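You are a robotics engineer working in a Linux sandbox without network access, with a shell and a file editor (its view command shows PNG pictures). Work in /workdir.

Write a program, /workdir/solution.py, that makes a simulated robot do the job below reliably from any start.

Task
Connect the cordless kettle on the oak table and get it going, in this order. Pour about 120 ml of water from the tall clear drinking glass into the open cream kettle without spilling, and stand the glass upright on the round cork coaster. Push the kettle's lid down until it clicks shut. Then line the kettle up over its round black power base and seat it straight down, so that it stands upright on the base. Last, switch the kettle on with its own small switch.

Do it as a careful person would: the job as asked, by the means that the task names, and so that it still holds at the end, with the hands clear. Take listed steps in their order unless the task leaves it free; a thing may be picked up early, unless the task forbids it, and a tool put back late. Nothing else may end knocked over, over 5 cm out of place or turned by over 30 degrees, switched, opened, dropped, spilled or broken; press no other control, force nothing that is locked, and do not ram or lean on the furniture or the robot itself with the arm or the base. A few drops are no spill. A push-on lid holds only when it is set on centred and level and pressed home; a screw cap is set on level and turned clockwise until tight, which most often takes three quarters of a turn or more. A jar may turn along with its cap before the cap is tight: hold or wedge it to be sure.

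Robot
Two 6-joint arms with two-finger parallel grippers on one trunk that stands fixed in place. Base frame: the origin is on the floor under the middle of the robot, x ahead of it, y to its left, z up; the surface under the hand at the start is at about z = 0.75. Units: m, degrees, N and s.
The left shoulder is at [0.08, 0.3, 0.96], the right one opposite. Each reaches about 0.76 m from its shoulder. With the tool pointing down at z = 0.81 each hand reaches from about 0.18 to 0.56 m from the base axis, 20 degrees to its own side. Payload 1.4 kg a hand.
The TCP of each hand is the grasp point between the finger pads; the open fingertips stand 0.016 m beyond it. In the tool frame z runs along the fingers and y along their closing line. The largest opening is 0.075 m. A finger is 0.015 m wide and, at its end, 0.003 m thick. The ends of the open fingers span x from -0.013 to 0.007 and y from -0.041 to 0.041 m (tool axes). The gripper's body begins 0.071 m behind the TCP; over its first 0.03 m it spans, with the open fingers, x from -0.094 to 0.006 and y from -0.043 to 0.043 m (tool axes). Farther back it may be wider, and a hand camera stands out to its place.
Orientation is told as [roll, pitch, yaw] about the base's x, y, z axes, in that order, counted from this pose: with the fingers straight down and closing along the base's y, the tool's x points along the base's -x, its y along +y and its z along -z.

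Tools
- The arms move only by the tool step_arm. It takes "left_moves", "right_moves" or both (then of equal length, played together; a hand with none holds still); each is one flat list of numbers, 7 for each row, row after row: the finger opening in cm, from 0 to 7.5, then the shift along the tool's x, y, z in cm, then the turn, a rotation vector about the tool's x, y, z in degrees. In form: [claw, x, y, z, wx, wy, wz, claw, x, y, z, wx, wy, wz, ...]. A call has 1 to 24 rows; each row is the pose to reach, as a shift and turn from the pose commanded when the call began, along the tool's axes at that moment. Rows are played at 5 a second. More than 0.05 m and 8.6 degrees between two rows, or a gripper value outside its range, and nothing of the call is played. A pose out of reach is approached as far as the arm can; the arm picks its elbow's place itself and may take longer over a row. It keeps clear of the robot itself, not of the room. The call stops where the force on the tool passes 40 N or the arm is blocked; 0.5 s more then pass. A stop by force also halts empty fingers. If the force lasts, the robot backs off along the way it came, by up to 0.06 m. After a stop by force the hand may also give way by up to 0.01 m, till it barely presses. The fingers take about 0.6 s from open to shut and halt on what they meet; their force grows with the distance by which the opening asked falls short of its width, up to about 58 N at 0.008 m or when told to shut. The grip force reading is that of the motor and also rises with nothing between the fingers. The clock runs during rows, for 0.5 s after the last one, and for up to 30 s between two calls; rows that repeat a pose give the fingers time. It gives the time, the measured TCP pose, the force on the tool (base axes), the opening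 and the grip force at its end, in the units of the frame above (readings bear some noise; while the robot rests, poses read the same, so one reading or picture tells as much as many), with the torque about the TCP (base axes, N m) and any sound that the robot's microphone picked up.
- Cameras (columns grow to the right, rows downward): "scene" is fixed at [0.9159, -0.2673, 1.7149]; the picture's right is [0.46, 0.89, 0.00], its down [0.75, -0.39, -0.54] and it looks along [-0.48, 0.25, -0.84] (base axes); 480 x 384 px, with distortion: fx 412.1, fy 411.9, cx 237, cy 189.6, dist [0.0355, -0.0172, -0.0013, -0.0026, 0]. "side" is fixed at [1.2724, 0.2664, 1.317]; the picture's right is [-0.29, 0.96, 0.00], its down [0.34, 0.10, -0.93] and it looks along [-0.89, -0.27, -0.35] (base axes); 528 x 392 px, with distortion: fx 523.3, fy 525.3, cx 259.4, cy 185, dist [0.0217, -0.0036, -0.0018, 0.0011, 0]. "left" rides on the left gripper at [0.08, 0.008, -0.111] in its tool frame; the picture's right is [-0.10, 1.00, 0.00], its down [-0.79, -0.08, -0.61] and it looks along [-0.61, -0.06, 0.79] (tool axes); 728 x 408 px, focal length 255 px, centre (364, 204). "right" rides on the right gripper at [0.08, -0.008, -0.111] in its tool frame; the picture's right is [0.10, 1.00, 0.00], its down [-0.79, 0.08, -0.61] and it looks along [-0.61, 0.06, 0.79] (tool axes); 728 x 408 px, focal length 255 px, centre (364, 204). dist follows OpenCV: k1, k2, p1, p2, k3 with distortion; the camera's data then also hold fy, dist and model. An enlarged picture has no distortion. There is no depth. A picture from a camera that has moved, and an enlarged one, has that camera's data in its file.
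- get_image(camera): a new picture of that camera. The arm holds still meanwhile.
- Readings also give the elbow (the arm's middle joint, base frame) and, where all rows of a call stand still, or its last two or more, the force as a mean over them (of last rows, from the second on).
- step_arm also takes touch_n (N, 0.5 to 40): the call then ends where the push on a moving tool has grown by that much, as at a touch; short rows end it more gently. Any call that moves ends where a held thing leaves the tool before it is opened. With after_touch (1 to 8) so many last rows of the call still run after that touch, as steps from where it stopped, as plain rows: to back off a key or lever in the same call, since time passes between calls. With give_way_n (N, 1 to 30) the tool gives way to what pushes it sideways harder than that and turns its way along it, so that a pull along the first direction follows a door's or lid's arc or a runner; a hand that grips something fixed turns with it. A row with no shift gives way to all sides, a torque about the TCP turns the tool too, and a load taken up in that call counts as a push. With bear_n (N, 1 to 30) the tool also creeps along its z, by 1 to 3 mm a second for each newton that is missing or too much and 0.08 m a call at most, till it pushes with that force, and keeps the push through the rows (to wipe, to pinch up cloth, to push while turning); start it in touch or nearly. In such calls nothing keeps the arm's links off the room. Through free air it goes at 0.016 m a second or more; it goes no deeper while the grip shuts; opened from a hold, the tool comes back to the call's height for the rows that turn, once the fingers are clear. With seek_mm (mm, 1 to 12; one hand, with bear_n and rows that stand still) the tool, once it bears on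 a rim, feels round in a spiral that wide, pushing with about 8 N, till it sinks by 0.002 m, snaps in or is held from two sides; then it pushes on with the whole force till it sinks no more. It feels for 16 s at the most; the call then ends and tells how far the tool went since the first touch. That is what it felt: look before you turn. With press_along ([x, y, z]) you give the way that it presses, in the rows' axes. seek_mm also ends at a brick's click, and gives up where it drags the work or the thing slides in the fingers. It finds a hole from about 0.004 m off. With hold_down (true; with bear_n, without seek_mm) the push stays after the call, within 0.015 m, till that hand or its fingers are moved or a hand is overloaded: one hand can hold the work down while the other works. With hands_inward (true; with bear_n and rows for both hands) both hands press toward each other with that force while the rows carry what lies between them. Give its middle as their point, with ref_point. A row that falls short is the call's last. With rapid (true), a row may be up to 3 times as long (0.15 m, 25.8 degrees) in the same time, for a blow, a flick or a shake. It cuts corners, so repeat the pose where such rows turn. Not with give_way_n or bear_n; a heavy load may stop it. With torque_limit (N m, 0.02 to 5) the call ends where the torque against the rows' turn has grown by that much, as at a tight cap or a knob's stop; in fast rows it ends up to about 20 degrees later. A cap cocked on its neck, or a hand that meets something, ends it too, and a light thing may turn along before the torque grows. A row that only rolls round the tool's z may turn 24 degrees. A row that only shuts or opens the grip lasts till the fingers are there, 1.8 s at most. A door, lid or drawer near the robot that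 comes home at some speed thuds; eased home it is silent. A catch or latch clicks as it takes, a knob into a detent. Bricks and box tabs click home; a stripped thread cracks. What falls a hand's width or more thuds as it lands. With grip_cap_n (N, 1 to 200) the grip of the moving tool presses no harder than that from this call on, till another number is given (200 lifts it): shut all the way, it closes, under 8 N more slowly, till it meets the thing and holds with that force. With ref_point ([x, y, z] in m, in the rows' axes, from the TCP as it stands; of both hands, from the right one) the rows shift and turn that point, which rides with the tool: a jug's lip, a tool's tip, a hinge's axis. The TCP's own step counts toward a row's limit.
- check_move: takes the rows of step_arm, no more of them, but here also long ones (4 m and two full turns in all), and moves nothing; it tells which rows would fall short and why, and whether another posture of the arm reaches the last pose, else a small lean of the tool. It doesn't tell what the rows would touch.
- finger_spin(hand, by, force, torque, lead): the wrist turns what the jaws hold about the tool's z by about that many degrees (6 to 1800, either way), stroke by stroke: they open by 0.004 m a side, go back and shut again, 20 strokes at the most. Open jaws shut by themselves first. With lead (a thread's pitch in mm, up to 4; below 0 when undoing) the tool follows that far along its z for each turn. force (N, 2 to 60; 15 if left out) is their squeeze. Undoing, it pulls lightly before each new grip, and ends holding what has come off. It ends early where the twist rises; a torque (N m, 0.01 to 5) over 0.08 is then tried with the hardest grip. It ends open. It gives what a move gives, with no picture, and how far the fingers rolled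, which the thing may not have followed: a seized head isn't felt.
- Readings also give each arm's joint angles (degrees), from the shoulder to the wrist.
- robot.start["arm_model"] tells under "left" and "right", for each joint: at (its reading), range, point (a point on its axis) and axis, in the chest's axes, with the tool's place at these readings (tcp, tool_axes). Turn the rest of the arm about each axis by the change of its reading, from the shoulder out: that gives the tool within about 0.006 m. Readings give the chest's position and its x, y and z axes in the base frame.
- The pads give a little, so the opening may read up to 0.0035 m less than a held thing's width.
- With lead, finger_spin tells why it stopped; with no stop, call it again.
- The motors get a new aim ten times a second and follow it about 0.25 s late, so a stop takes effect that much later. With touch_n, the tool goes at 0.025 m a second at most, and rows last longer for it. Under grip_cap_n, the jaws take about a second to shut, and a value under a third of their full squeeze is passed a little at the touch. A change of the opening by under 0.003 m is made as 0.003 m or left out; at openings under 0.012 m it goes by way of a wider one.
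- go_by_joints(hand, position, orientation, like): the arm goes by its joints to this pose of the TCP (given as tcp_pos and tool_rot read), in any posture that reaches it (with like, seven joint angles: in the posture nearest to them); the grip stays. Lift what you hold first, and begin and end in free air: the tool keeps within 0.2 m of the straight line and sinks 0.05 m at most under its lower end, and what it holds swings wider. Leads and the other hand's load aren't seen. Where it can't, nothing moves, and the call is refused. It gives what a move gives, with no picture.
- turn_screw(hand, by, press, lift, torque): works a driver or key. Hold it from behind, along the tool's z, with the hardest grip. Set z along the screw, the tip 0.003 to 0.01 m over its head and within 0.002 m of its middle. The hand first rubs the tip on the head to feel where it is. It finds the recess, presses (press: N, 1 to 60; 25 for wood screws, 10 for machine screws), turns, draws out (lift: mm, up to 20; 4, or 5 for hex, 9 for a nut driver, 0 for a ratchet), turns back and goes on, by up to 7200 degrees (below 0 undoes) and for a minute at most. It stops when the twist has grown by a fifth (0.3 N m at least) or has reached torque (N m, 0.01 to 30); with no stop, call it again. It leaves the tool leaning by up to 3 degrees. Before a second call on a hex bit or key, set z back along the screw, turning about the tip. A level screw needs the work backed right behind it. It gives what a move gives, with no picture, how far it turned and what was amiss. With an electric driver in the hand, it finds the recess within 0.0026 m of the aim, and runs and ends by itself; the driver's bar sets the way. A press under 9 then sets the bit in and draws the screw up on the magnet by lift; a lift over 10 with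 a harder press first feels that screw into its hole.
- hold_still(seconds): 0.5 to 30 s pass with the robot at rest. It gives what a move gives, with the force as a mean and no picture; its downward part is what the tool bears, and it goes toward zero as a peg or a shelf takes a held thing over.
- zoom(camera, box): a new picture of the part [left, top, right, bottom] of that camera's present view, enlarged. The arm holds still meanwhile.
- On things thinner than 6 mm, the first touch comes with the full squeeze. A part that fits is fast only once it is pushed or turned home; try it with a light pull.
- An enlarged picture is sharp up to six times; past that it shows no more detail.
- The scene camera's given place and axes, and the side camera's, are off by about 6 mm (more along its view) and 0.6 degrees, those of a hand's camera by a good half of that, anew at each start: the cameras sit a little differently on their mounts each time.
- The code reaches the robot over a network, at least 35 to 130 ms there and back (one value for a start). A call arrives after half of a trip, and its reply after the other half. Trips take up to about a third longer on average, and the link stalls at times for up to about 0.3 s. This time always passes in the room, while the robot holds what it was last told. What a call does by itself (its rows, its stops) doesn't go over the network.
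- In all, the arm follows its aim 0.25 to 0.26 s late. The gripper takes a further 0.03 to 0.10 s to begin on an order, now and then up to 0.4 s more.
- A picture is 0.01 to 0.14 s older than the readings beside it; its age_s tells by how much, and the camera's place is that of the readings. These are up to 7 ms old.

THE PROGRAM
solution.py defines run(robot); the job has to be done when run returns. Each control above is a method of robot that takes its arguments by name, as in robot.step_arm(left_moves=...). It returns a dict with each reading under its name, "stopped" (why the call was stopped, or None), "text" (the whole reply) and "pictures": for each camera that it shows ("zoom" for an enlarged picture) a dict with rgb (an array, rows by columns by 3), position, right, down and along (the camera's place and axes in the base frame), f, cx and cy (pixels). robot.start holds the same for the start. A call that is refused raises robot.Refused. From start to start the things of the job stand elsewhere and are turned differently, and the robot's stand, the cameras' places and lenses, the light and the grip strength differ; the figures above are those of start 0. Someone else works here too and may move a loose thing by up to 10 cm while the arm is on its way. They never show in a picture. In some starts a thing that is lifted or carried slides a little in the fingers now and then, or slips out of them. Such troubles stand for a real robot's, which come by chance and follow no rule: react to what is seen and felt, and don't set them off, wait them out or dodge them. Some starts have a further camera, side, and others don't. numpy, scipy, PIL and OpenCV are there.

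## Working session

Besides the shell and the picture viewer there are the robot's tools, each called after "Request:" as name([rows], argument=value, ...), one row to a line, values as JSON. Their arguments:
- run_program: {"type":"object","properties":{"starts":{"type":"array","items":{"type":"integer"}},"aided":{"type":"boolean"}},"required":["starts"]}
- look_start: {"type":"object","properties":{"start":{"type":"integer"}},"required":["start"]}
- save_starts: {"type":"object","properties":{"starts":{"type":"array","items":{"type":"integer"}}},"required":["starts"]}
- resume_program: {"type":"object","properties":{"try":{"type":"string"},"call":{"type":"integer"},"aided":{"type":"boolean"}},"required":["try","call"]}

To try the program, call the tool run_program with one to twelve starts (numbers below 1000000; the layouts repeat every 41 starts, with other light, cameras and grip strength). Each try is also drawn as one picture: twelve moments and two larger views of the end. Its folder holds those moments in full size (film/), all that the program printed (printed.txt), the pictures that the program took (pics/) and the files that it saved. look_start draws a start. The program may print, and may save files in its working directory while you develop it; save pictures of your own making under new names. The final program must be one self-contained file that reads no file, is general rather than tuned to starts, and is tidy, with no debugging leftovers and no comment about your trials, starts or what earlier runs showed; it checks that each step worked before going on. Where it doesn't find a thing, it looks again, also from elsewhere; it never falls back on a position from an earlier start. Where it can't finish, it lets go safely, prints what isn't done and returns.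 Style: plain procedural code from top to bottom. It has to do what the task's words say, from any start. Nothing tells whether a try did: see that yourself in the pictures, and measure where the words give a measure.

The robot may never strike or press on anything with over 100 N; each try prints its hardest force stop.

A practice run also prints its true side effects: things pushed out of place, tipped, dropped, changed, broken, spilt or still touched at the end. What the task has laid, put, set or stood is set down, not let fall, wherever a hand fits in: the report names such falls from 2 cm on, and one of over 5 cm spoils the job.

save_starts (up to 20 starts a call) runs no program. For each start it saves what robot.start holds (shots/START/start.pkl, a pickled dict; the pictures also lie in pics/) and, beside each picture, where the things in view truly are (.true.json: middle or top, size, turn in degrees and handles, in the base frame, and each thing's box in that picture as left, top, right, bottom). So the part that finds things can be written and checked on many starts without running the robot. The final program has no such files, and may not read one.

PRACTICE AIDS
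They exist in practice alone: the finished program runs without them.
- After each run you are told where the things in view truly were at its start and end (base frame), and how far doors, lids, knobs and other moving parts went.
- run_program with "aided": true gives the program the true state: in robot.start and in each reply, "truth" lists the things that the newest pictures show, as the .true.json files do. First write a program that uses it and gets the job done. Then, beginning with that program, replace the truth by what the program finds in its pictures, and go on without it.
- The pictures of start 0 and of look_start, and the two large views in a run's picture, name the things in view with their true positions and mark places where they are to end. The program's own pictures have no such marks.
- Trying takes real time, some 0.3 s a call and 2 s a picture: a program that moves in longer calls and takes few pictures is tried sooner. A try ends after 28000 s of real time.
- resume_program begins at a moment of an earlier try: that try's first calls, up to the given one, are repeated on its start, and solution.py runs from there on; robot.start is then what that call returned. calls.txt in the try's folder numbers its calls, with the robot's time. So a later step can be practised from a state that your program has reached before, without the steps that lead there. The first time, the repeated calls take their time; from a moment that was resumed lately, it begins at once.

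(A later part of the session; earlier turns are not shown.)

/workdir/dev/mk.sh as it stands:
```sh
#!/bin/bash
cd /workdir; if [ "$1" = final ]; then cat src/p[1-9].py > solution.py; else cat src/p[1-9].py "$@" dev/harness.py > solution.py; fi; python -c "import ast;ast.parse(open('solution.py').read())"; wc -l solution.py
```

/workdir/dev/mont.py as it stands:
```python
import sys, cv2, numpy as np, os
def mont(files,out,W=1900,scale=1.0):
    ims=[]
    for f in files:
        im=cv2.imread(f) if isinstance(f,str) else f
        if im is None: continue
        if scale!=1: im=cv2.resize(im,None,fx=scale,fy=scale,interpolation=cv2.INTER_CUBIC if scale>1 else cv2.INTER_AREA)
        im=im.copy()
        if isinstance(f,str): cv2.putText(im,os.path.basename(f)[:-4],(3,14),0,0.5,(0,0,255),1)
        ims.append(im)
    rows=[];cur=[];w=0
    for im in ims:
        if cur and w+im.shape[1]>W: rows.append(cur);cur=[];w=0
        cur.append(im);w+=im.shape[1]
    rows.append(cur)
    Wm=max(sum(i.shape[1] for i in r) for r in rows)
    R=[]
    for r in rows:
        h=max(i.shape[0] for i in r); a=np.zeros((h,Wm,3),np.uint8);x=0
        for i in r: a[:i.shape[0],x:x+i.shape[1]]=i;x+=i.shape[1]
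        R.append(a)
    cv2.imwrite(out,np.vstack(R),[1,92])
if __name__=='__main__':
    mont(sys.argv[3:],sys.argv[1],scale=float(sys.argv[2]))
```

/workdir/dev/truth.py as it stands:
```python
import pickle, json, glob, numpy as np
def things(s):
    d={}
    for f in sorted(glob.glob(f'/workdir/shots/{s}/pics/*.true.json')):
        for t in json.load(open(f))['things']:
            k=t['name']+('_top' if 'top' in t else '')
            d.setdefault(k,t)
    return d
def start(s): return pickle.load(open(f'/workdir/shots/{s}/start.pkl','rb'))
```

View /workdir/runs/033_start40/film.png

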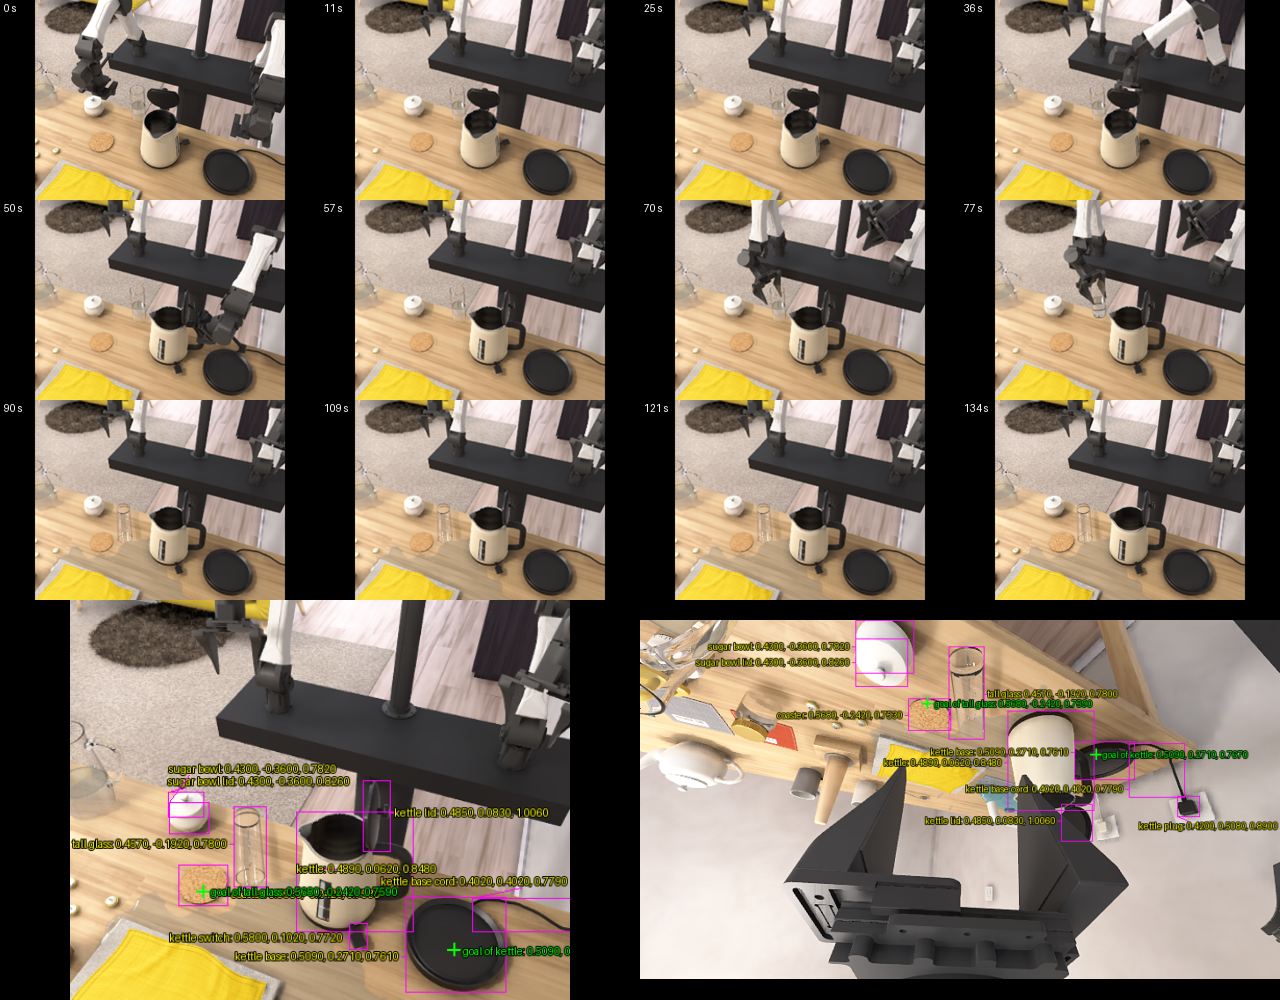

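```bash
cd /workdir && ls runs/033_start40 runs/033_start40/pics | tr '\n' ' '; echo; cut -c1-150 runs/033_start40/calls.txt | sed -n 1,95p; cat dev/harness.py; cat dev/show.py
```

```text
runs/033_start40: calls.txt film film.png pics printed.txt solution.py  runs/033_start40/pics: 000_left.json 000_left.png 000_right.json 000_right.png 000_scene.json 000_scene.png 000_side.json 000_side.png 013_left.json 013_left.png 014_right.json 014_right.png 015_zoom.json 015_zoom.png 016_zoom.json 016_zoom.png 017_zoom.json 017_zoom.png 018_zoom.json 018_zoom.png 019_zoom.json 019_zoom.png 020_zoom.json 020_zoom.png 022_zoom.json 022_zoom.png 023_zoom.json 023_zoom.png 024_zoom.json 024_zoom.png 025_zoom.json 025_zoom.png 028_left.json 028_left.png 031_left.json 031_left.png 033_left.json 033_left.png 036_left.json 036_left.png 042_left.json 042_left.png 043_zoom.json 043_zoom.png 049_left.json 049_left.png 050_zoom.json 050_zoom.png 057_right.json 057_right.png 058_zoom.json 058_zoom.png 060_right.json 060_right.png 063_right.json 063_right.png 065_right.json 065_right.png 070_right.json 070_right.png 082_left.json 082_left.png 083_right.json 083_right.png 084_zoom.json 084_zoom.png 085_zoom.json 085_zoom.png 086_zoom.json 086_zoom.png 087_zoom.json 087_zoom.png 088_zoom.json 088_zoom.png 094_left.json 094_left.png 095_right.json 095_right.png 096_zoom.json 096_zoom.png 097_zoom.json 097_zoom.png 098_zoom.json 098_zoom.png 099_zoom.json 099_zoom.png 100_zoom.json 100_zoom.png 106_left.json 106_left.png 107_right.json 107_right.png 108_zoom.json 108_zoom.png 109_zoom.json 109_zoom.png 110_zoom.json 110_zoom.png 111_zoom.json 111_zoom.png 112_zoom.json 112_zoom.png 118_left.json 118_left.png 119_right.json 119_right.png 120_zoom.json 120_zoom.png 121_zoom.json 121_zoom.png 122_zoom.json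 122_zoom.png 123_zoom.json 123_zoom.png 124_zoom.json 124_zoom.png 
1 1.4 s step_arm
2 2.8 s step_arm
3 3.6 s go_by_joints
4 5.6 s step_arm
5 7.2 s step_arm
6 8.5 s step_arm
7 9.3 s go_by_joints
8 11.3 s step_arm
9 12.6 s step_arm
10 13.8 s step_arm
11 13.9 s get_image
12 14.0 s get_image
13 14.2 s zoom
14 14.3 s zoom
15 14.4 s zoom
16 14.4 s zoom
17 14.5 s zoom
18 24.8 s zoom
19 24.9 s zoom
20 25.0 s zoom
21 25.1 s zoom
22 26.5 s zoom
23 31.3 s step_arm
24 31.4 s get_image
25 33.0 s step_arm
26 34.4 s step_arm
27 34.5 s get_image
28 36.3 s step_arm
29 36.4 s get_image
30 38.2 s step_arm
31 38.2 s get_image
32 39.6 s step_arm
33 40.8 s step_arm
34 44.2 s step_arm
35 47.6 s step_arm
36 47.7 s get_image
37 47.8 s zoom
38 49.9 s step_arm
39 51.1 s step_arm
40 52.0 s step_arm
41 53.9 s step_arm
42 53.9 s get_image
43 54.0 s zoom
44 57.4 s step_arm
45 62.3 s step_arm
46 64.9 s step_arm
47 66.1 s step_arm
48 66.2 s get_image
49 66.5 s zoom
50 68.2 s step_arm
51 68.3 s get_image
52 70.1 s step_arm
53 70.1 s get_image
54 71.9 s step_arm
55 72.0 s get_image
56 73.3 s step_arm
57 74.8 s step_arm
58 77.0 s step_arm
59 77.1 s get_image
60 79.5 s step_arm
61 80.7 s step_arm
62 81.7 s step_arm
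63 83.5 s step_arm
64 85.7 s step_arm
65 87.2 s step_arm
66 89.6 s step_arm
67 90.8 s step_arm
68 92.0 s step_arm
69 92.1 s get_image
70 92.2 s get_image
71 92.3 s zoom
72 92.4 s zoom
73 92.5 s zoom
74 92.6 s zoom
75 92.7 s zoom
76 99.2 s step_arm
77 100.4 s step_arm
78 101.6 s step_arm
79 102.9 s step_arm
80 102.9 s get_image
81 103.1 s get_image
82 103.2 s zoom
83 103.3 s zoom
84 103.4 s zoom
85 103.5 s zoom
86 103.5 s zoom
87 109.4 s step_arm
88 110.6 s step_arm
89 111.8 s step_arm
90 113.0 s step_arm
91 113.1 s get_image
92 113.3 s get_image
93 113.4 s zoom
94 113.5 s zoom
95 113.6 s zoom


# ======== development harness (not part of the final program)
import pickle, time, traceback, zlib
np.set_printoptions(precision=3, suppress=True, linewidth=200)
H = dict(log=[], truth={}, t0=time.time(), n=0)
TN = {'kettle': 'kettle', 'base': 'kettle base', 'coaster': 'coaster', 'glass': 'tall glass', 'bowl': 'sugar bowl'}
def note_truth(r):
    for t in r.get("truth") or []:
        H["truth"][t["name"] + ("_top" if "top" in t else "")] = dict(t, n=H['n'])
def slim(r):
    r = {k: v for k, v in r.items() if k != 'truth'}
    if r.get('pictures'):
        r['pictures'] = {c: dict(p, rgb=cv2.imencode('.png', np.asarray(p['rgb'], np.uint8))[1].tobytes()) for c, p in r['pictures'].items()}
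    return r
class Spy:
    def __init__(s, robot):
        s.r = robot; s.start = robot.start; s.Refused = robot.Refused; note_truth(robot.start)
        H['log'].append(dict(name='start', kw={}, r=slim(robot.start), truth=dict(H['truth'])))
    def __getattr__(s, name):
        def f(**kw):
            r = getattr(s.r, name)(**kw); H['n'] += 1; note_truth(r)
            H['log'].append(dict(name=name, kw=kw, r=slim(r), truth=dict(H['truth']), aim=dict(now.get('aim', {})), wanted=dict(now.get('wanted', {})),
                state={k: (now[k].copy() if hasattr(now[k], 'copy') else now[k]) for k in ('x', 'P', 'known', 'lid', 'held') if k in now} if r.get('pictures') else dict(x=now['x'].copy())))
            odd = [l for l in r['text'].split('\n') if l.startswith('heard') or 'out of reach' in l]
            if odd or r.get('stopped'): say('!!', r.get('stopped') or '', odd)
            return r
        return f
TR = []
def say(*a): TR.append('#%d %.0fs ' % (H['n'], now['reply']['time']) + ' '.join(map(str, a)))
def terr(name):
    t = H['truth'].get(TN[name])
    if t is None or name not in now['known']: return ''
    c = (pose(name) @ (at(0.0315, 0, 0.1) if name == 'kettle' else at(z=0.088 * (name == 'glass'))))[:3, 3]
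    return 'est %s y%.0f t%.1f | true err %s foot %.3f y%.0f t%.1f age %d' % (pose(name)[:3, 3], yaw_of(pose(name)) / DEG, tilt_of(pose(name)) / DEG, ((c - t['centre'])[:2] * 1000).round(), t['foot_top_z'][0], t['yaw'], t['tilt'], H['n'] - t['n'])
MER = []
def wrapf(fn, show):
    f = globals()[fn]
    def g(*a, **k):
        if fn in ('observe', 'observe_held', 'find', 'see_lid'): del MER[:]
        try: r = f(*a, **k)
        except Exception as e: say(fn, 'RAISED', repr(e)[:150], ' '.join(MER) if fn[0] == 'o' else ''); raise
        t = show(r, *a)
        if t is not None: say(fn, t)
        return r
    globals()[fn] = g
def gr(): g = now['held']['grip']; return 'grip %s down %.1f roll %.1f w %.4f' % ((g[:3, 3] * 1000).round(), -np.arcsin(g[2, 2]) / DEG, np.arcsin(g[2, 1]) / DEG, read_opening(now['held']['hand']))
wrapf('take_in', lambda r, v, n: MER.append('%s:%.2f' % (v['camera'][:2], r)) if n != 'fingers' else None)
wrapf('find', lambda r, n, *a: '%s %s %s %s' % (n, r, ' '.join(MER[-8:]), terr(n)))
wrapf('observe', lambda r, n, *a: '%s %.0fmm %s %s' % (n, r * 1000, ' '.join(MER[:5]), terr(n)))
wrapf('observe_held', lambda r, *a: '%s %s %s' % (' '.join(MER), gr(), terr(now['held']['name'])))
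wrapf('see_lid', lambda r, *a: '%.0f' % (now['lid'] / DEG))
wrapf('grasp', lambda r, h, n, *a: '%s %s %s' % (h, n, gr()))
wrapf('let_go', lambda r: '')
wrapf('learn_trim', lambda r, h: '%.0fmm %s' % (r * 1000, (now['trim'][h] / DEG).round(1)))
wrapf('water_level', lambda r, v, *a: '%s %.1f clear %.2f' % (v['camera'], r[0] * 1000, r[1]))
wrapf('tip_glass', lambda r, *a: '%s tipped %.1f predicted %.1f' % ((np.array(a) / DEG).round(1), now['tipped'] / DEG, 1000 * now['level']))
wrapf('level_in_hand', lambda r, *a: '%.1f (expected %.1f)' % (1000 * r, 1000 * a[0]))
wrapf('rim_between_fingers', lambda r, *a: 'grip %.0f clear %.2f' % (1000 * (now['held']['grip'][2, 3] + GLASS_HEIGHT - r[0]), r[1]) if r[1] > 0.12 else None)
wrapf('lamp_is_lit', lambda r: str(r))
wrapf('carry', lambda r, *a: 'W %.1f lag %.0fmm %s' % (now['held']['weight'], 1000 * np.linalg.norm(read_pose(now['held']['hand'])[:3, 3] - now['aim'][now['held']['hand']][:3, 3]), terr(now['held']['name'])))
wrapf('press_until_click', lambda r, *a: str(r))
real_run = run
def run(robot):
    try: real_run(Spy(robot))
    except Exception: traceback.print_exc(file=__import__('sys').stdout)
    finally:
        pickle.dump(H['log'], open('log.pkl', 'wb')); open('trace.txt', 'w').write('\n'.join(TR) + '\n'); print('calls', H['n'], 'sim', now['reply']['time'], 'real %.0f cpu %.0f' % (time.time() - H['t0'], time.process_time()))
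from lib import *
def restore(log,i,after=True):
    l=log[i]; now['reply']=l['reply']; begin_estimate(); st=l['state']
    now.update(x=st['x'].copy(),P=st['P'].copy(),known=set(st['known']),held=st.get('held'),shaken=None); set_lid(st['lid']); return view_of(l)
def shot(log,i,names,w=480,fit=True,plain=False):
    v=restore(log,i); m=[take_in(v,n) if fit else support(v,n) for n in names if n in now['known']]
    im=bgr(v) if plain else draw(v,[n for n in names if n in now['known']]); im=cv2.resize(im,None,fx=w/im.shape[1],fy=w/im.shape[1],interpolation=cv2.INTER_AREA)
    cv2.putText(im,'#%d %s %s'%(i,v['camera'],np.round(m,2)),(4,14),0,0.5,(0,255,255),1); return im
if __name__=='__main__':
    ims=[]
    for a in sys.argv[2:]:
        r,s,names,calls=a.split(':'); log=load(int(r),s)
        ims+=[shot(log,int(i),[n for n in names.split(',') if n],int(sys.argv[1]),plain=not names) for i in calls.split(',')]
    mont(ims,'../v/a.jpg')
```

```bash
cd /workdir && ls runs/033_start40/film && python - <<'E'
import cv2,numpy as np,glob
d='runs/033_start40/'
fs=sorted(glob.glob(d+'film/*'))
a=[cv2.imread(d+'pics/%s_right.png'%n) for n in ('065','070')]
b=[cv2.imread(f) for f in fs if True][6:9]
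top=np.hstack(a)
bot=np.hstack([cv2.resize(x[120:300,100:325],(485,388)) for x in b])
W=max(top.shape[1],bot.shape[1])
pad=lambda x:np.pad(x,((0,0),(0,W-x.shape[1]),(0,0)))
cv2.imwrite('v/a.jpg',np.vstack([pad(top),pad(bot)]))
print(b[0].shape)
E
cat dev/lib.py
```

```text
00_0s.png
01_11s.png
02_25s.png
03_36s.png
04_50s.png
05_57s.png
06_70s.png
07_77s.png
08_90s.png
09_109s.png
10_121s.png
11_134s.png
(400, 640, 3)
import sys,glob; sys.path.insert(0,'/workdir/dev')
from truth import things,start
from mont import mont
for f in sorted(glob.glob('/workdir/src/p[0-9].py')): exec(compile(open(f).read(),f,'exec'))
import pickle,time
np.set_printoptions(precision=3,suppress=True,linewidth=200)
TN={'kettle':'kettle','base':'kettle base','coaster':'coaster','glass':'tall glass','bowl':'sugar bowl'}
def tpose(th,name):
    t=th[TN[name]]; T=at(*t['centre'][:2],t['foot_top_z'][0])
    return T@rot(2,t['yaw']*DEG)@at(-0.0315) if name=='kettle' else T
def draw(view,names=None,scale=1):
    im=view['rgb'].astype(np.uint8)[:,:,::-1].copy(); im[view['free']==0]=im[view['free']==0]//2+np.array([60,0,0],np.uint8)
    im=cv2.resize(im,None,fx=scale,fy=scale,interpolation=cv2.INTER_CUBIC)
    for n in (now['known'] if names is None else names):
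        uv,nn,s,_,_=trace(view,n)
        if len(uv)<2: continue
        sc,fr=[a[0] for a in edge_scores(view,uv[None],nn,s,1.2)]
        for u,c,f in zip(uv,sc,fr):
            if f: cv2.circle(im,tuple(np.round(((u+.5)*scale-.5)*16).astype(int)),18,(0,255,0) if c>0.4 else (0,0,255),-1,shift=4)
    return im
def load(run,s='*'):
    f=glob.glob('/workdir/runs/%03d_start%s/log.pkl'%(run,s))[0]; log=pickle.load(open(f,'rb')); rep=None
    for l in log:
        if 'left_tcp_pos' in l['r']: rep=l['r']
        l['reply']=rep
    return log
def pic(p): return dict(p,rgb=cv2.imdecode(np.frombuffer(p['rgb'],np.uint8),1))
def view_of(l,c=None):
    now['reply']=l['reply']; k=c or list(l['r']['pictures'])[0]
    return make_view(c or l['kw']['camera'],pic(l['r']['pictures'][k]))
def bgr(v): return v['rgb'].astype(np.uint8)[:,:,::-1].copy()

def runs(run): return sorted(int(f.split('start')[1].split('/')[0]) for f in glob.glob('/workdir/runs/%03d_start*/log.pkl'%run))
def err(th,n,T):
    E=inv(tpose(th,n))@T; return np.linalg.norm(E[:2,3])*1000,six_of(E)[5]/DEG
```

View /workdir/v/a.jpg

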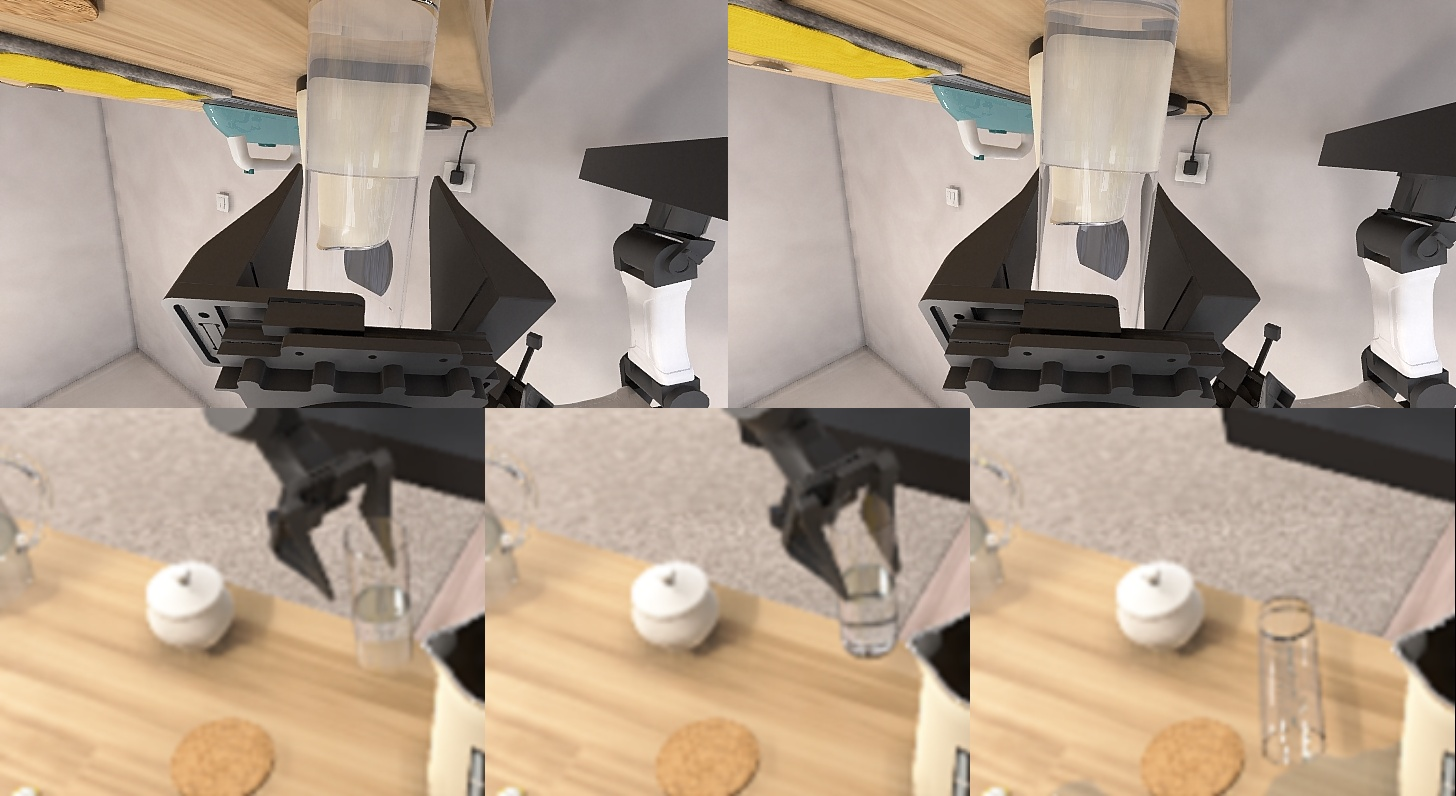

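```bash
cd /workdir && cp solution.py dev/final_033.py && dev/mk.sh && grep -H rim_between runs/0[12]*/trace.txt runs/03*/trace.txt | sed 's/runs.//; s/.trace.txt//; s/rim_between_fingers//' | awk '{print $1,$4,$6}' | tr '\n' ';' | cut -c1-6000
```

```text
1985 solution.py
022_start14:#66 138 0.64;022_start15:#54 107 0.23;022_start15:#57 105 0.20;022_start15:#61 105 0.12;022_start15:#76 105 0.16;022_start15:#93 106 0.16;022_start16:#68 156 0.13;022_start19:#86 106 0.19;022_start19:#97 105 0.22;022_start19:#105 109 0.23;022_start26:#52 160 0.13;022_start31:#52 160 0.14;022_start38:#82 147 0.13;027_start17:#55 105 0.33;027_start17:#93 106 0.15;027_start18:#113 105 0.19;027_start18:#119 111 0.16;027_start24:#86 105 0.40;027_start24:#90 109 0.54;027_start24:#102 109 0.45;027_start24:#106 108 0.56;027_start24:#120 109 0.49;027_start24:#126 110 0.59;027_start28:#69 166 0.14;027_start29:#53 168 0.15;029_start28:#68 114 0.13;029_start33:#118 105 0.14;029_start33:#124 111 0.23;029_start35:#109 167 0.13;029_start39:#75 106 0.16;031_start1:#80 105 0.35;031_start1:#84 105 0.54;031_start10:#57 162 0.14;031_start13:#163 105 0.15;031_start13:#193 105 0.17;031_start13:#196 105 0.15;031_start15:#227 105 0.17;031_start35:#196 167 0.15;031_start35:#256 163 0.14;032_start13:#85 167 0.13;032_start13:#102 165 0.14;032_start15:#57 107 0.14;032_start15:#60 105 0.32;032_start15:#79 105 0.20;032_start15:#96 106 0.22;032_start16:#89 156 0.14;032_start32:#115 168 0.16;032_start35:#94 167 0.14;032_start35:#124 167 0.15;
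```

Request:
run_program(starts=[40,41,42,46], aided=true)

```text
start 40: the program ran to its end; ended at 210 s after 166 calls; force stops 0; side effects: none; picture: runs/034_start40/film.png
truly, at the start (base frame, m): tall glass middle [0.387, -0.153, 0.838], turned 111.0 degrees; kettle middle [0.49, -0.002, 0.848], turned -170.0 degrees; coaster middle [0.568, -0.242, 0.753], turned -95.0 degrees; kettle lid middle [0.469, -0.006, 1.006], turned to 81.8 degrees (shut 0.0, open 82.0); kettle base top [0.509, 0.271, 0.767], turned 146.0 degrees; kettle switch middle [0.45, 0.089, 0.772], turned to 0.0 degrees (shut 0.0, open 14.0); sugar bowl lid middle [0.43, -0.36, 0.826], turned 90.0 degrees; sugar bowl middle [0.43, -0.36, 0.782], turned 90.0 degrees; kettle base cord middle [0.402, 0.402, 0.779]; kettle base middle [0.509, 0.271, 0.761], turned 146.0 degrees; kettle plug middle [0.42, 0.508, 0.89], turned 0.0 degrees; upholstery button middle [0.675, -0.39, 0.758], turned 90.0 degrees; water jug middle [0.45, -0.6, 0.855], turned 120.0 degrees; iron plug middle [0.67, 0.508, 0.89], turned 0.0 degrees; upholstery button middle [0.67, -0.5, 0.758], turned 90.0 degrees; upholstery button middle [0.72, -0.45, 0.758], turned 90.0 degrees
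truly, at the end (base frame, m): tall glass middle [0.569, -0.24, 0.844], turned 42.0 degrees; kettle middle [0.487, 0.249, 0.864], turned -129.0 degrees; coaster middle [0.568, -0.242, 0.753], turned -95.0 degrees; kettle lid middle [0.505, 0.27, 0.965], turned to -0.0 degrees (shut 0.0, open 82.0); kettle base top [0.509, 0.271, 0.767], turned 146.0 degrees; kettle switch middle [0.398, 0.29, 0.779], turned to 14.0 degrees (shut 0.0, open 14.0); kettle plug middle [0.42, 0.508, 0.89], turned 0.0 degrees; sugar bowl lid middle [0.43, -0.36, 0.826], turned 90.0 degrees; kettle base cord middle [0.402, 0.402, 0.779]; sugar bowl middle [0.43, -0.36, 0.782], turned 90.0 degrees; kettle base middle [0.509, 0.271, 0.761], turned 146.0 degrees
truly, parts that move: kettle lid turns from 0 (shut) to 82 (open) degrees: 81.8 at the start, -0 to 81.9 on the way, -0 at the end; kettle switch turns from 0 (shut) to 14 (open) degrees: 0 at the start, 0 to 14 on the way, 14 at the end; iron heat dial turns from 0 (shut) to 270 (open) degrees: 0 at the start, 0 to 0 on the way, 0 at the end
Poured about 116 ml.
All steps are done.
calls 166 sim 210.0 real 353 cpu 38

start 41: the program ran to its end; ended at 419 s after 250 calls; force stops 0; side effects: none; picture: runs/034_start41/film.png
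truly, at the start (base frame, m): tall glass middle [0.517, -0.22, 0.838], turned -179.0 degrees; kettle middle [0.548, -0.017, 0.848], turned 136.0 degrees; coaster middle [0.619, -0.216, 0.753], turned 92.0 degrees; kettle lid middle [0.532, -0.002, 1.006], turned to 81.8 degrees (shut 0.0, open 82.0); kettle base top [0.431, 0.361, 0.767], turned -53.0 degrees; kettle switch middle [0.598, 0.069, 0.772], turned to 0.0 degrees (shut 0.0, open 14.0); sugar bowl lid middle [0.43, -0.36, 0.826], turned 90.0 degrees; sugar bowl middle [0.43, -0.36, 0.782], turned 90.0 degrees; kettle base middle [0.431, 0.361, 0.761], turned -53.0 degrees; kettle base cord middle [0.451, 0.4, 0.79]; kettle plug middle [0.42, 0.508, 0.89], turned 0.0 degrees; water jug middle [0.45, -0.6, 0.855], turned 120.0 degrees; upholstery button middle [0.675, -0.39, 0.758], turned 90.0 degrees; iron plug middle [0.67, 0.508, 0.89], turned 0.0 degrees; lid middle [0.71, -0.6, 0.839], turned 90.0 degrees; dial middle [0.6, -0.68, 0.798], turned to 0.0 degrees (shut 0.0, open 355.0)
truly, at the end (base frame, m): tall glass middle [0.537, -0.222, 0.838], turned -168.0 degrees; kettle middle [0.483, 0.043, 0.848], turned 95.0 degrees; coaster middle [0.619, -0.216, 0.753], turned 92.0 degrees; kettle lid middle [0.48, 0.065, 1.006], turned to 81.9 degrees (shut 0.0, open 82.0); kettle base top [0.431, 0.361, 0.767], turned -53.0 degrees; kettle switch middle [0.577, 0.076, 0.772], turned to 0.0 degrees (shut 0.0, open 14.0); sugar bowl lid middle [0.43, -0.36, 0.826], turned 90.0 degrees; kettle plug middle [0.42, 0.508, 0.89], turned 0.0 degrees; sugar bowl middle [0.43, -0.36, 0.782], turned 90.0 degrees; kettle base cord middle [0.451, 0.4, 0.79]; kettle base middle [0.431, 0.361, 0.761], turned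 -53.0 degrees
truly, parts that move: kettle lid turns from 0 (shut) to 82 (open) degrees: 81.8 at the start, 81.8 to 81.9 on the way, 81.9 at the end; kettle switch turns from 0 (shut) to 14 (open) degrees: 0 at the start, 0 to 0 on the way, 0 at the end; dial turns from 0 (shut) to 355 (open) degrees: 0 at the start, 0 to 0 on the way, 0 at the end; iron heat dial turns from 0 (shut) to 270 (open) degrees: 0 at the start, 0 to 0 on the way, 0 at the end
Trouble with pouring the water into the kettle: the kettle is not where it was.
Trouble with pouring the water into the kettle: the kettle is not where it was.
Trouble with pouring the water into the kettle: the kettle is not where it was.
Trouble with pouring the water into the kettle: the kettle is not where it was.
Trouble with pouring the water into the kettle: the kettle is not where it was.
Not done: pouring the water into the kettle; standing the glass on the coaster; shutting the lid; seating the kettle on its base; switching the kettle on.
calls 250 sim 418.8 real 702 cpu 166

start 42: the program ran to its end; ended at 283 s after 207 calls; force stops 0; side effects: none; picture: runs/034_start42/film.png
truly, at the start (base frame, m): tall glass middle [0.3, -0.296, 0.838], turned -166.0 degrees; kettle middle [0.437, -0.112, 0.848], turned 0.0 degrees; coaster middle [0.484, -0.305, 0.753], turned -172.0 degrees; kettle lid middle [0.459, -0.112, 1.006], turned to 81.8 degrees (shut 0.0, open 82.0); kettle base top [0.428, 0.279, 0.767], turned 98.0 degrees; kettle switch middle [0.461, -0.209, 0.772], turned to 0.0 degrees (shut 0.0, open 14.0); kettle base middle [0.428, 0.279, 0.761], turned 98.0 degrees; sugar bowl lid middle [0.33, -0.41, 0.826], turned 90.0 degrees; kettle plug middle [0.32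, 0.458, 0.89], turned 0.0 degrees; sugar bowl middle [0.33, -0.41, 0.782], turned 90.0 degrees; kettle base cord middle [0.311, 0.416, 0.775]; iron plug middle [0.57, 0.458, 0.89], turned 0.0 degrees; upholstery button middle [0.575, -0.44, 0.758], turned 90.0 degrees; upholstery button middle [0.62, -0.5, 0.758], turned 90.0 degrees; upholstery button middle [0.57, -0.55, 0.758], turned 90.0 degrees; armrest cover middle [0.72, -0.216, 0.765], its own corners [[0.844, -0.373, 0.765], [0.843, -0.079, 0.765], [0.616, -0.069, 0.769], [0.616, -0.361, 0.766]], 100% lying open
truly, at the end (base frame, m): tall glass middle [0.49, -0.309, 0.844], turned -96.0 degrees; kettle middle [0.408, 0.252, 0.864], turned -129.0 degrees; coaster middle [0.484, -0.305, 0.753], turned -172.0 degrees; kettle lid middle [0.426, 0.274, 0.965], turned to -0.0 degrees (shut 0.0, open 82.0); kettle base top [0.428, 0.279, 0.767], turned 98.0 degrees; kettle switch middle [0.319, 0.295, 0.779], turned to 14.0 degrees (shut 0.0, open 14.0); kettle plug middle [0.32, 0.458, 0.89], turned 0.0 degrees; sugar bowl lid middle [0.33, -0.41, 0.826], turned 90.0 degrees; sugar bowl middle [0.33, -0.41, 0.782], turned 90.0 degrees; kettle base cord middle [0.311, 0.416, 0.775]; kettle base middle [0.428, 0.279, 0.761], turned 98.0 degrees; iron plug middle [0.57, 0.458, 0.89], turned 0.0 degrees
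truly, parts that move: kettle lid turns from 0 (shut) to 82 (open) degrees: 81.8 at the start, -0 to 82 on the way, -0 at the end; kettle switch turns from 0 (shut) to 14 (open) degrees: 0 at the start, 0 to 14 on the way, 14 at the end; iron heat dial turns from 0 (shut) to 270 (open) degrees: 0 at the start, 0 to 0 on the way, 0 at the end; linen drawer slides from 0 (shut) to 320 (open) mm: 0 at the start, 0 to 0 on the way, 0 at the end
Poured about 114 ml.
All steps are done.
calls 207 sim 283.4 real 519 cpu 43

start 46: the program ran to its end; ended at 143 s after 158 calls; force stops 0; side effects: none; picture: runs/034_start46/film.png
truly, at the start (base frame, m): tall glass middle [0.491, -0.224, 0.838], turned -97.0 degrees; kettle middle [0.557, -0.059, 0.848], turned 7.0 degrees; coaster middle [0.616, -0.227, 0.753], turned 16.0 degrees; kettle lid middle [0.579, -0.056, 1.006], turned to 81.8 degrees (shut 0.0, open 82.0); kettle base top [0.602, 0.279, 0.767], turned 102.0 degrees; kettle switch middle [0.593, -0.152, 0.772], turned to 0.0 degrees (shut 0.0, open 14.0); kettle base cord middle [0.497, 0.417, 0.775]; kettle plug middle [0.52, 0.458, 0.89], turned 0.0 degrees; kettle base middle [0.602, 0.279, 0.761], turned 102.0 degrees; sugar bowl lid middle [0.53, -0.41, 0.826], turned 90.0 degrees; sugar bowl middle [0.53, -0.41, 0.782], turned 90.0 degrees; iron plug middle [0.77, 0.458, 0.89], turned 0.0 degrees; water jug middle [0.55, -0.65, 0.855], turned 120.0 degrees
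truly, at the end (base frame, m): tall glass middle [0.491, -0.224, 0.838], turned -97.0 degrees; kettle middle [0.557, -0.059, 0.848], turned 7.0 degrees; coaster middle [0.616, -0.227, 0.753], turned 16.0 degrees; kettle lid middle [0.579, -0.056, 1.006], turned to 81.8 degrees (shut 0.0, open 82.0); kettle base top [0.602, 0.279, 0.767], turned 102.0 degrees; kettle switch middle [0.593, -0.152, 0.772], turned to 0.0 degrees (shut 0.0, open 14.0); kettle plug middle [0.52, 0.458, 0.89], turned 0.0 degrees; sugar bowl lid middle [0.53, -0.41, 0.826], turned 90.0 degrees; kettle base cord middle [0.497, 0.417, 0.775]; sugar bowl middle [0.53, -0.41, 0.782], turned 90.0 degrees
truly, parts that move: kettle lid turns from 0 (shut) to 82 (open) degrees: 81.8 at the start, 81.8 to 81.8 on the way, 81.8 at the end; kettle switch turns from 0 (shut) to 14 (open) degrees: 0 at the start, 0 to 0 on the way, 0 at the end
Trouble with pouring the water into the kettle: the water's level is not to be seen.
Trouble with pouring the water into the kettle: the water's level is not to be seen.
Trouble with pouring the water into the kettle: the water's level is not to be seen.
Trouble with pouring the water into the kettle: the water's level is not to be seen.
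Trouble with pouring the water into the kettle: the water's level is not to be seen.
Not done: pouring the water into the kettle; standing the glass on the coaster; shutting the lid; seating the kettle on its base; switching the kettle on.
calls 158 sim 143.4 real 204 cpu 46
```

```bash
cd /workdir && cut -c1-170 runs/034_start41/trace.txt | grep -v "carry\|learn_trim" | sed -n 1,32p; echo; cut -c1-150 runs/034_start46/trace.txt | sed -n 1,22p; grep -h "water_level\|level_in_hand\|tip_glass" runs/034_start42/trace.txt | cut -c1-110
```

```text
#17 14s find kettle True sc:0.40 sc:0.40 le:0.05 ri:0.37 ri:0.41 si:0.23 si:0.23 est [ 0.569 -0.043  0.75 ] y136 t0.0 | true err [-2. -4.] foot 0.750 y136 t0.0 age 0
#17 14s find base True si:0.38 le:-0.04 ri:0.43 ri:0.41 sc:0.00 sc:0.43 si:0.00 si:0.38 est [0.43  0.357 0.75 ] y0 t0.0 | true err [-1. -4.] foot 0.750 y-53 t0.0 age 0
#17 14s find coaster True si:0.00 le:-0.49 ri:0.09 ri:0.02 sc:0.36 sc:0.32 si:0.30 si:0.41 est [ 0.613 -0.219  0.75 ] y-0 t0.0 | true err [-6. -3.] foot 0.750 y92 t0.0 ag
#17 14s find bowl True si:0.00 le:-0.33 ri:0.57 ri:0.55 sc:0.56 sc:0.00 si:0.19 si:0.00 est [ 0.426 -0.363  0.75 ] y-0 t0.0 | true err [-4. -3.] foot 0.750 y90 t0.0 age 0
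#17 14s find glass True si:0.00 le:-0.15 ri:0.04 ri:0.31 sc:0.38 sc:0.34 si:0.21 si:0.08 est [ 0.514 -0.223  0.75 ] y-0 t0.0 | true err [-3. -3.] foot 0.750 y-179 t0.0 ag
#21 14s observe kettle 0mm le:0.16 ri:0.45 sc:0.40 si:0.24 est [ 0.568 -0.042  0.75 ] y136 t0.0 | true err [-2. -4.] foot 0.750 y136 t0.0 age 0
#21 14s see_lid 82
#22 14s water_level right 81.4 clear 0.78
#25 43s observe kettle 1mm le:0.03 ri:0.42 est [ 0.569 -0.043  0.75 ] y136 t0.0 | true err [-2. -4.] foot 0.750 y136 t0.0 age 0
#28 45s observe kettle 0mm le:-0.04 ri:0.43 est [ 0.569 -0.043  0.75 ] y136 t0.0 | true err [-2. -4.] foot 0.750 y136 t0.0 age 0
#30 48s observe kettle 1mm le:0.08 est [ 0.569 -0.043  0.75 ] y136 t0.0 | true err [-2. -4.] foot 0.750 y136 t0.0 age 0
#32 50s observe kettle 0mm le:0.10 est [ 0.569 -0.043  0.75 ] y136 t0.0 | true err [-2. -4.] foot 0.750 y136 t0.0 age 0
#34 52s grasp left kettle grip [117.   0. 112.] down 29.2 roll 0.1 w 0.0218
#37 55s observe kettle 2mm le:0.15 ri:0.41 est [0.483 0.011 0.75 ] y95 t0.0 | true err [-2. -1.] foot 0.750 y95 t0.0 age 0
#41 61s let_go 
#43 61s observe kettle 1mm le:0.16 ri:0.44 est [0.483 0.01  0.75 ] y95 t0.0 | true err [-3. -2.] foot 0.750 y95 t0.0 age 0
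#47 73s observe glass 1mm ri:0.32 est [ 0.513 -0.222  0.75 ] y-3 t0.0 | true err [-4. -2.] foot 0.750 y-179 t0.0 age 0
#50 76s observe glass 2mm ri:0.27 est [ 0.512 -0.222  0.75 ] y-3 t0.0 | true err [-5. -2.] foot 0.750 y-179 t0.0 age 0
#52 78s observe glass 1mm ri:0.29 est [ 0.511 -0.224  0.75 ] y-3 t0.0 | true err [-6. -4.] foot 0.750 y-179 t0.0 age 0
#54 79s observe glass 0mm ri:0.46 est [ 0.511 -0.224  0.75 ] y-3 t0.0 | true err [-6. -4.] foot 0.750 y-179 t0.0 age 0
#56 82s grasp right glass grip [  2.   0. 100.] down 23.9 roll 0.0 w 0.0584
#62 91s observe_held ri:0.00 le:0.45 grip [ 4.  0. 99.] down 22.8 roll 0.3 w 0.0584 est [ 0.409 -0.174  0.81 ] y60 t1.2 | true err [-6. -6.] foot 0.806 y-117 t1.0 age 0
#63 91s water_level left 85.6 clear -0.04
#64 91s water_level scene 81.7 clear 0.27
#64 91s level_in_hand 81.7 (expected 81.4)
#70 94s find kettle False ri:0.00 le:0.00 sc:-0.56 si:-0.05 le:-0.40 ri:0.00 sc:0.32 si:0.13 est [0.482 0.01  0.75 ] y95 t0.0 | true err [-4. -2.] foot 0.750 y95 t0.0 age
#70 94s observe RAISED RuntimeError('the kettle is not where it was') le:-0.40 ri:0.00 sc:0.32 si:0.13 sc:0.32 le:-0.42 ri:0.00 si:0.13 si:0.13 le:-0.41 ri:0.00 sc:0.32 l
#75 120s let_go 
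#87 129s find kettle True le:0.18 ri:0.36 ri:0.41 sc:0.37 sc:0.30 si:0.16 si:0.14 est [0.481 0.009 0.75 ] y95 t0.0 | true err [-5. -3.] foot 0.750 y95 t0.0 age 0
#87 129s find base True le:0.20 ri:0.44 ri:0.35 sc:0.00 sc:0.43 si:0.00 si:0.37 est [0.427 0.357 0.75 ] y-0 t0.0 | true err [-4. -4.] foot 0.750 y-53 t0.0 age 0
#87 129s find coaster True le:0.00 ri:0.00 ri:0.00 sc:0.34 sc:0.28 si:0.32 si:0.41 est [ 0.611 -0.219  0.75 ] y-0 t0.0 | true err [-8. -3.] foot 0.750 y92 t0.0 age 0
#87 129s find glass True si:0.01 le:-0.16 ri:0.08 ri:0.24 sc:0.37 sc:0.36 si:0.20 si:0.01 est [ 0.524 -0.217  0.75 ] y-3 t0.0 | true err [-5. -3.] foot 0.750 y-168 t0.0 a

#17 14s find kettle True sc:0.22 sc:0.25 le:0.28 ri:0.28 ri:0.29 si:0.36 si:0.35 est [ 0.53  -0.067  0.75 ] y7 t0.0 | true err [ 4. -4.] foot 0.750 y7
#17 14s find base True sc:0.26 sc:0.29 le:0.38 ri:0.45 ri:0.45 si:0.41 si:0.46 est [0.607 0.276 0.75 ] y-0 t0.0 | true err [ 5. -3.] foot 0.750 y102 t
#17 14s find coaster True si:0.00 le:0.00 ri:-0.26 ri:-0.32 sc:0.00 sc:0.00 si:-0.05 si:0.00 est [ 0.62  -0.228  0.75 ] y0 t0.0 | true err [ 4. -1.] f
#17 14s find bowl True sc:0.00 sc:0.00 le:0.22 ri:0.56 ri:0.59 si:0.32 si:0.00 est [ 0.536 -0.414  0.75 ] y-0 t0.0 | true err [ 6. -4.] foot 0.750 y90
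#17 14s find glass True sc:0.40 sc:0.38 le:0.27 ri:0.40 ri:0.25 si:0.00 si:0.00 est [ 0.481 -0.052  0.75 ] y-0 t0.0 | true err [-10. 172.] foot 0.750 
#21 14s observe kettle 1mm le:0.36 ri:0.34 sc:0.27 si:0.36 est [ 0.529 -0.065  0.75 ] y7 t0.0 | true err [ 3. -3.] foot 0.750 y7 t0.0 age 0
#21 14s see_lid 82
#22 14s water_level right 111.6 clear -0.03
#23 14s water_level left 0.0 clear -1.00
#24 14s water_level scene 112.8 clear -0.03
#25 14s water_level side 0.0 clear -1.00
#28 32s observe glass 0mm le:0.00 ri:0.30 est [ 0.481 -0.052  0.75 ] y-0 t0.0 | true err [-10. 172.] foot 0.750 y-97 t0.0 age 0
#29 32s water_level left 0.0 clear -1.00
#33 39s observe glass 1mm ri:0.04 le:0.26 est [ 0.481 -0.053  0.75 ] y-0 t0.0 | true err [-10. 171.] foot 0.750 y-97 t0.0 age 0
#34 39s water_level right 81.6 clear -0.08
#46 47s find kettle True le:0.27 ri:0.26 ri:0.30 sc:0.27 sc:0.30 si:0.36 si:0.36 est [ 0.529 -0.065  0.75 ] y7 t0.0 | true err [ 4. -2.] foot 0.750 y7
#46 47s find base True le:0.38 ri:0.45 ri:0.45 sc:0.22 sc:0.25 si:0.43 si:0.46 est [0.607 0.278 0.75 ] y-0 t0.0 | true err [ 5. -1.] foot 0.750 y102 t
#46 47s find coaster True si:0.00 le:0.00 ri:0.02 ri:-0.01 sc:0.45 sc:0.00 si:0.43 si:0.00 est [ 0.619 -0.229  0.75 ] y0 t0.0 | true err [ 3. -2.] foo
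#46 47s find glass True le:0.30 ri:0.39 ri:0.21 sc:0.11 sc:0.13 si:0.00 si:0.00 est [ 0.48  -0.057  0.75 ] y-0 t0.0 | true err [-11. 167.] foot 0.750 
#50 47s observe kettle 0mm le:0.36 ri:0.33 sc:0.28 si:0.36 est [ 0.529 -0.064  0.75 ] y7 t0.0 | true err [ 4. -2.] foot 0.750 y7 t0.0 age 0
#50 47s see_lid 82
#51 47s water_level right 129.1 clear -0.03
#22 14s water_level right 77.2 clear 0.03
#23 14s water_level left 80.6 clear 0.20
#24 14s water_level scene 80.3 clear 0.49
#88 123s water_level left 80.2 clear 0.44
#88 123s level_in_hand 80.2 (expected 80.3)
#98 145s tip_glass [116.  -55.   83.9] tipped 84.4 predicted 39.5
#103 150s water_level left 38.3 clear 0.22
#103 150s level_in_hand 38.3 (expected 39.5)
#115 174s tip_glass [116.  -55.   85.6] tipped 85.9 predicted 31.2
#120 180s water_level left 34.1 clear 0.36
#120 180s level_in_hand 34.1 (expected 31.2)
```

```bash
cd /workdir/dev && python show.py 480 34:41:kettle:67,68,69,70,11,25 34:46:glass,kettle:11,12,14 && echo ok
```

```text
ok
```

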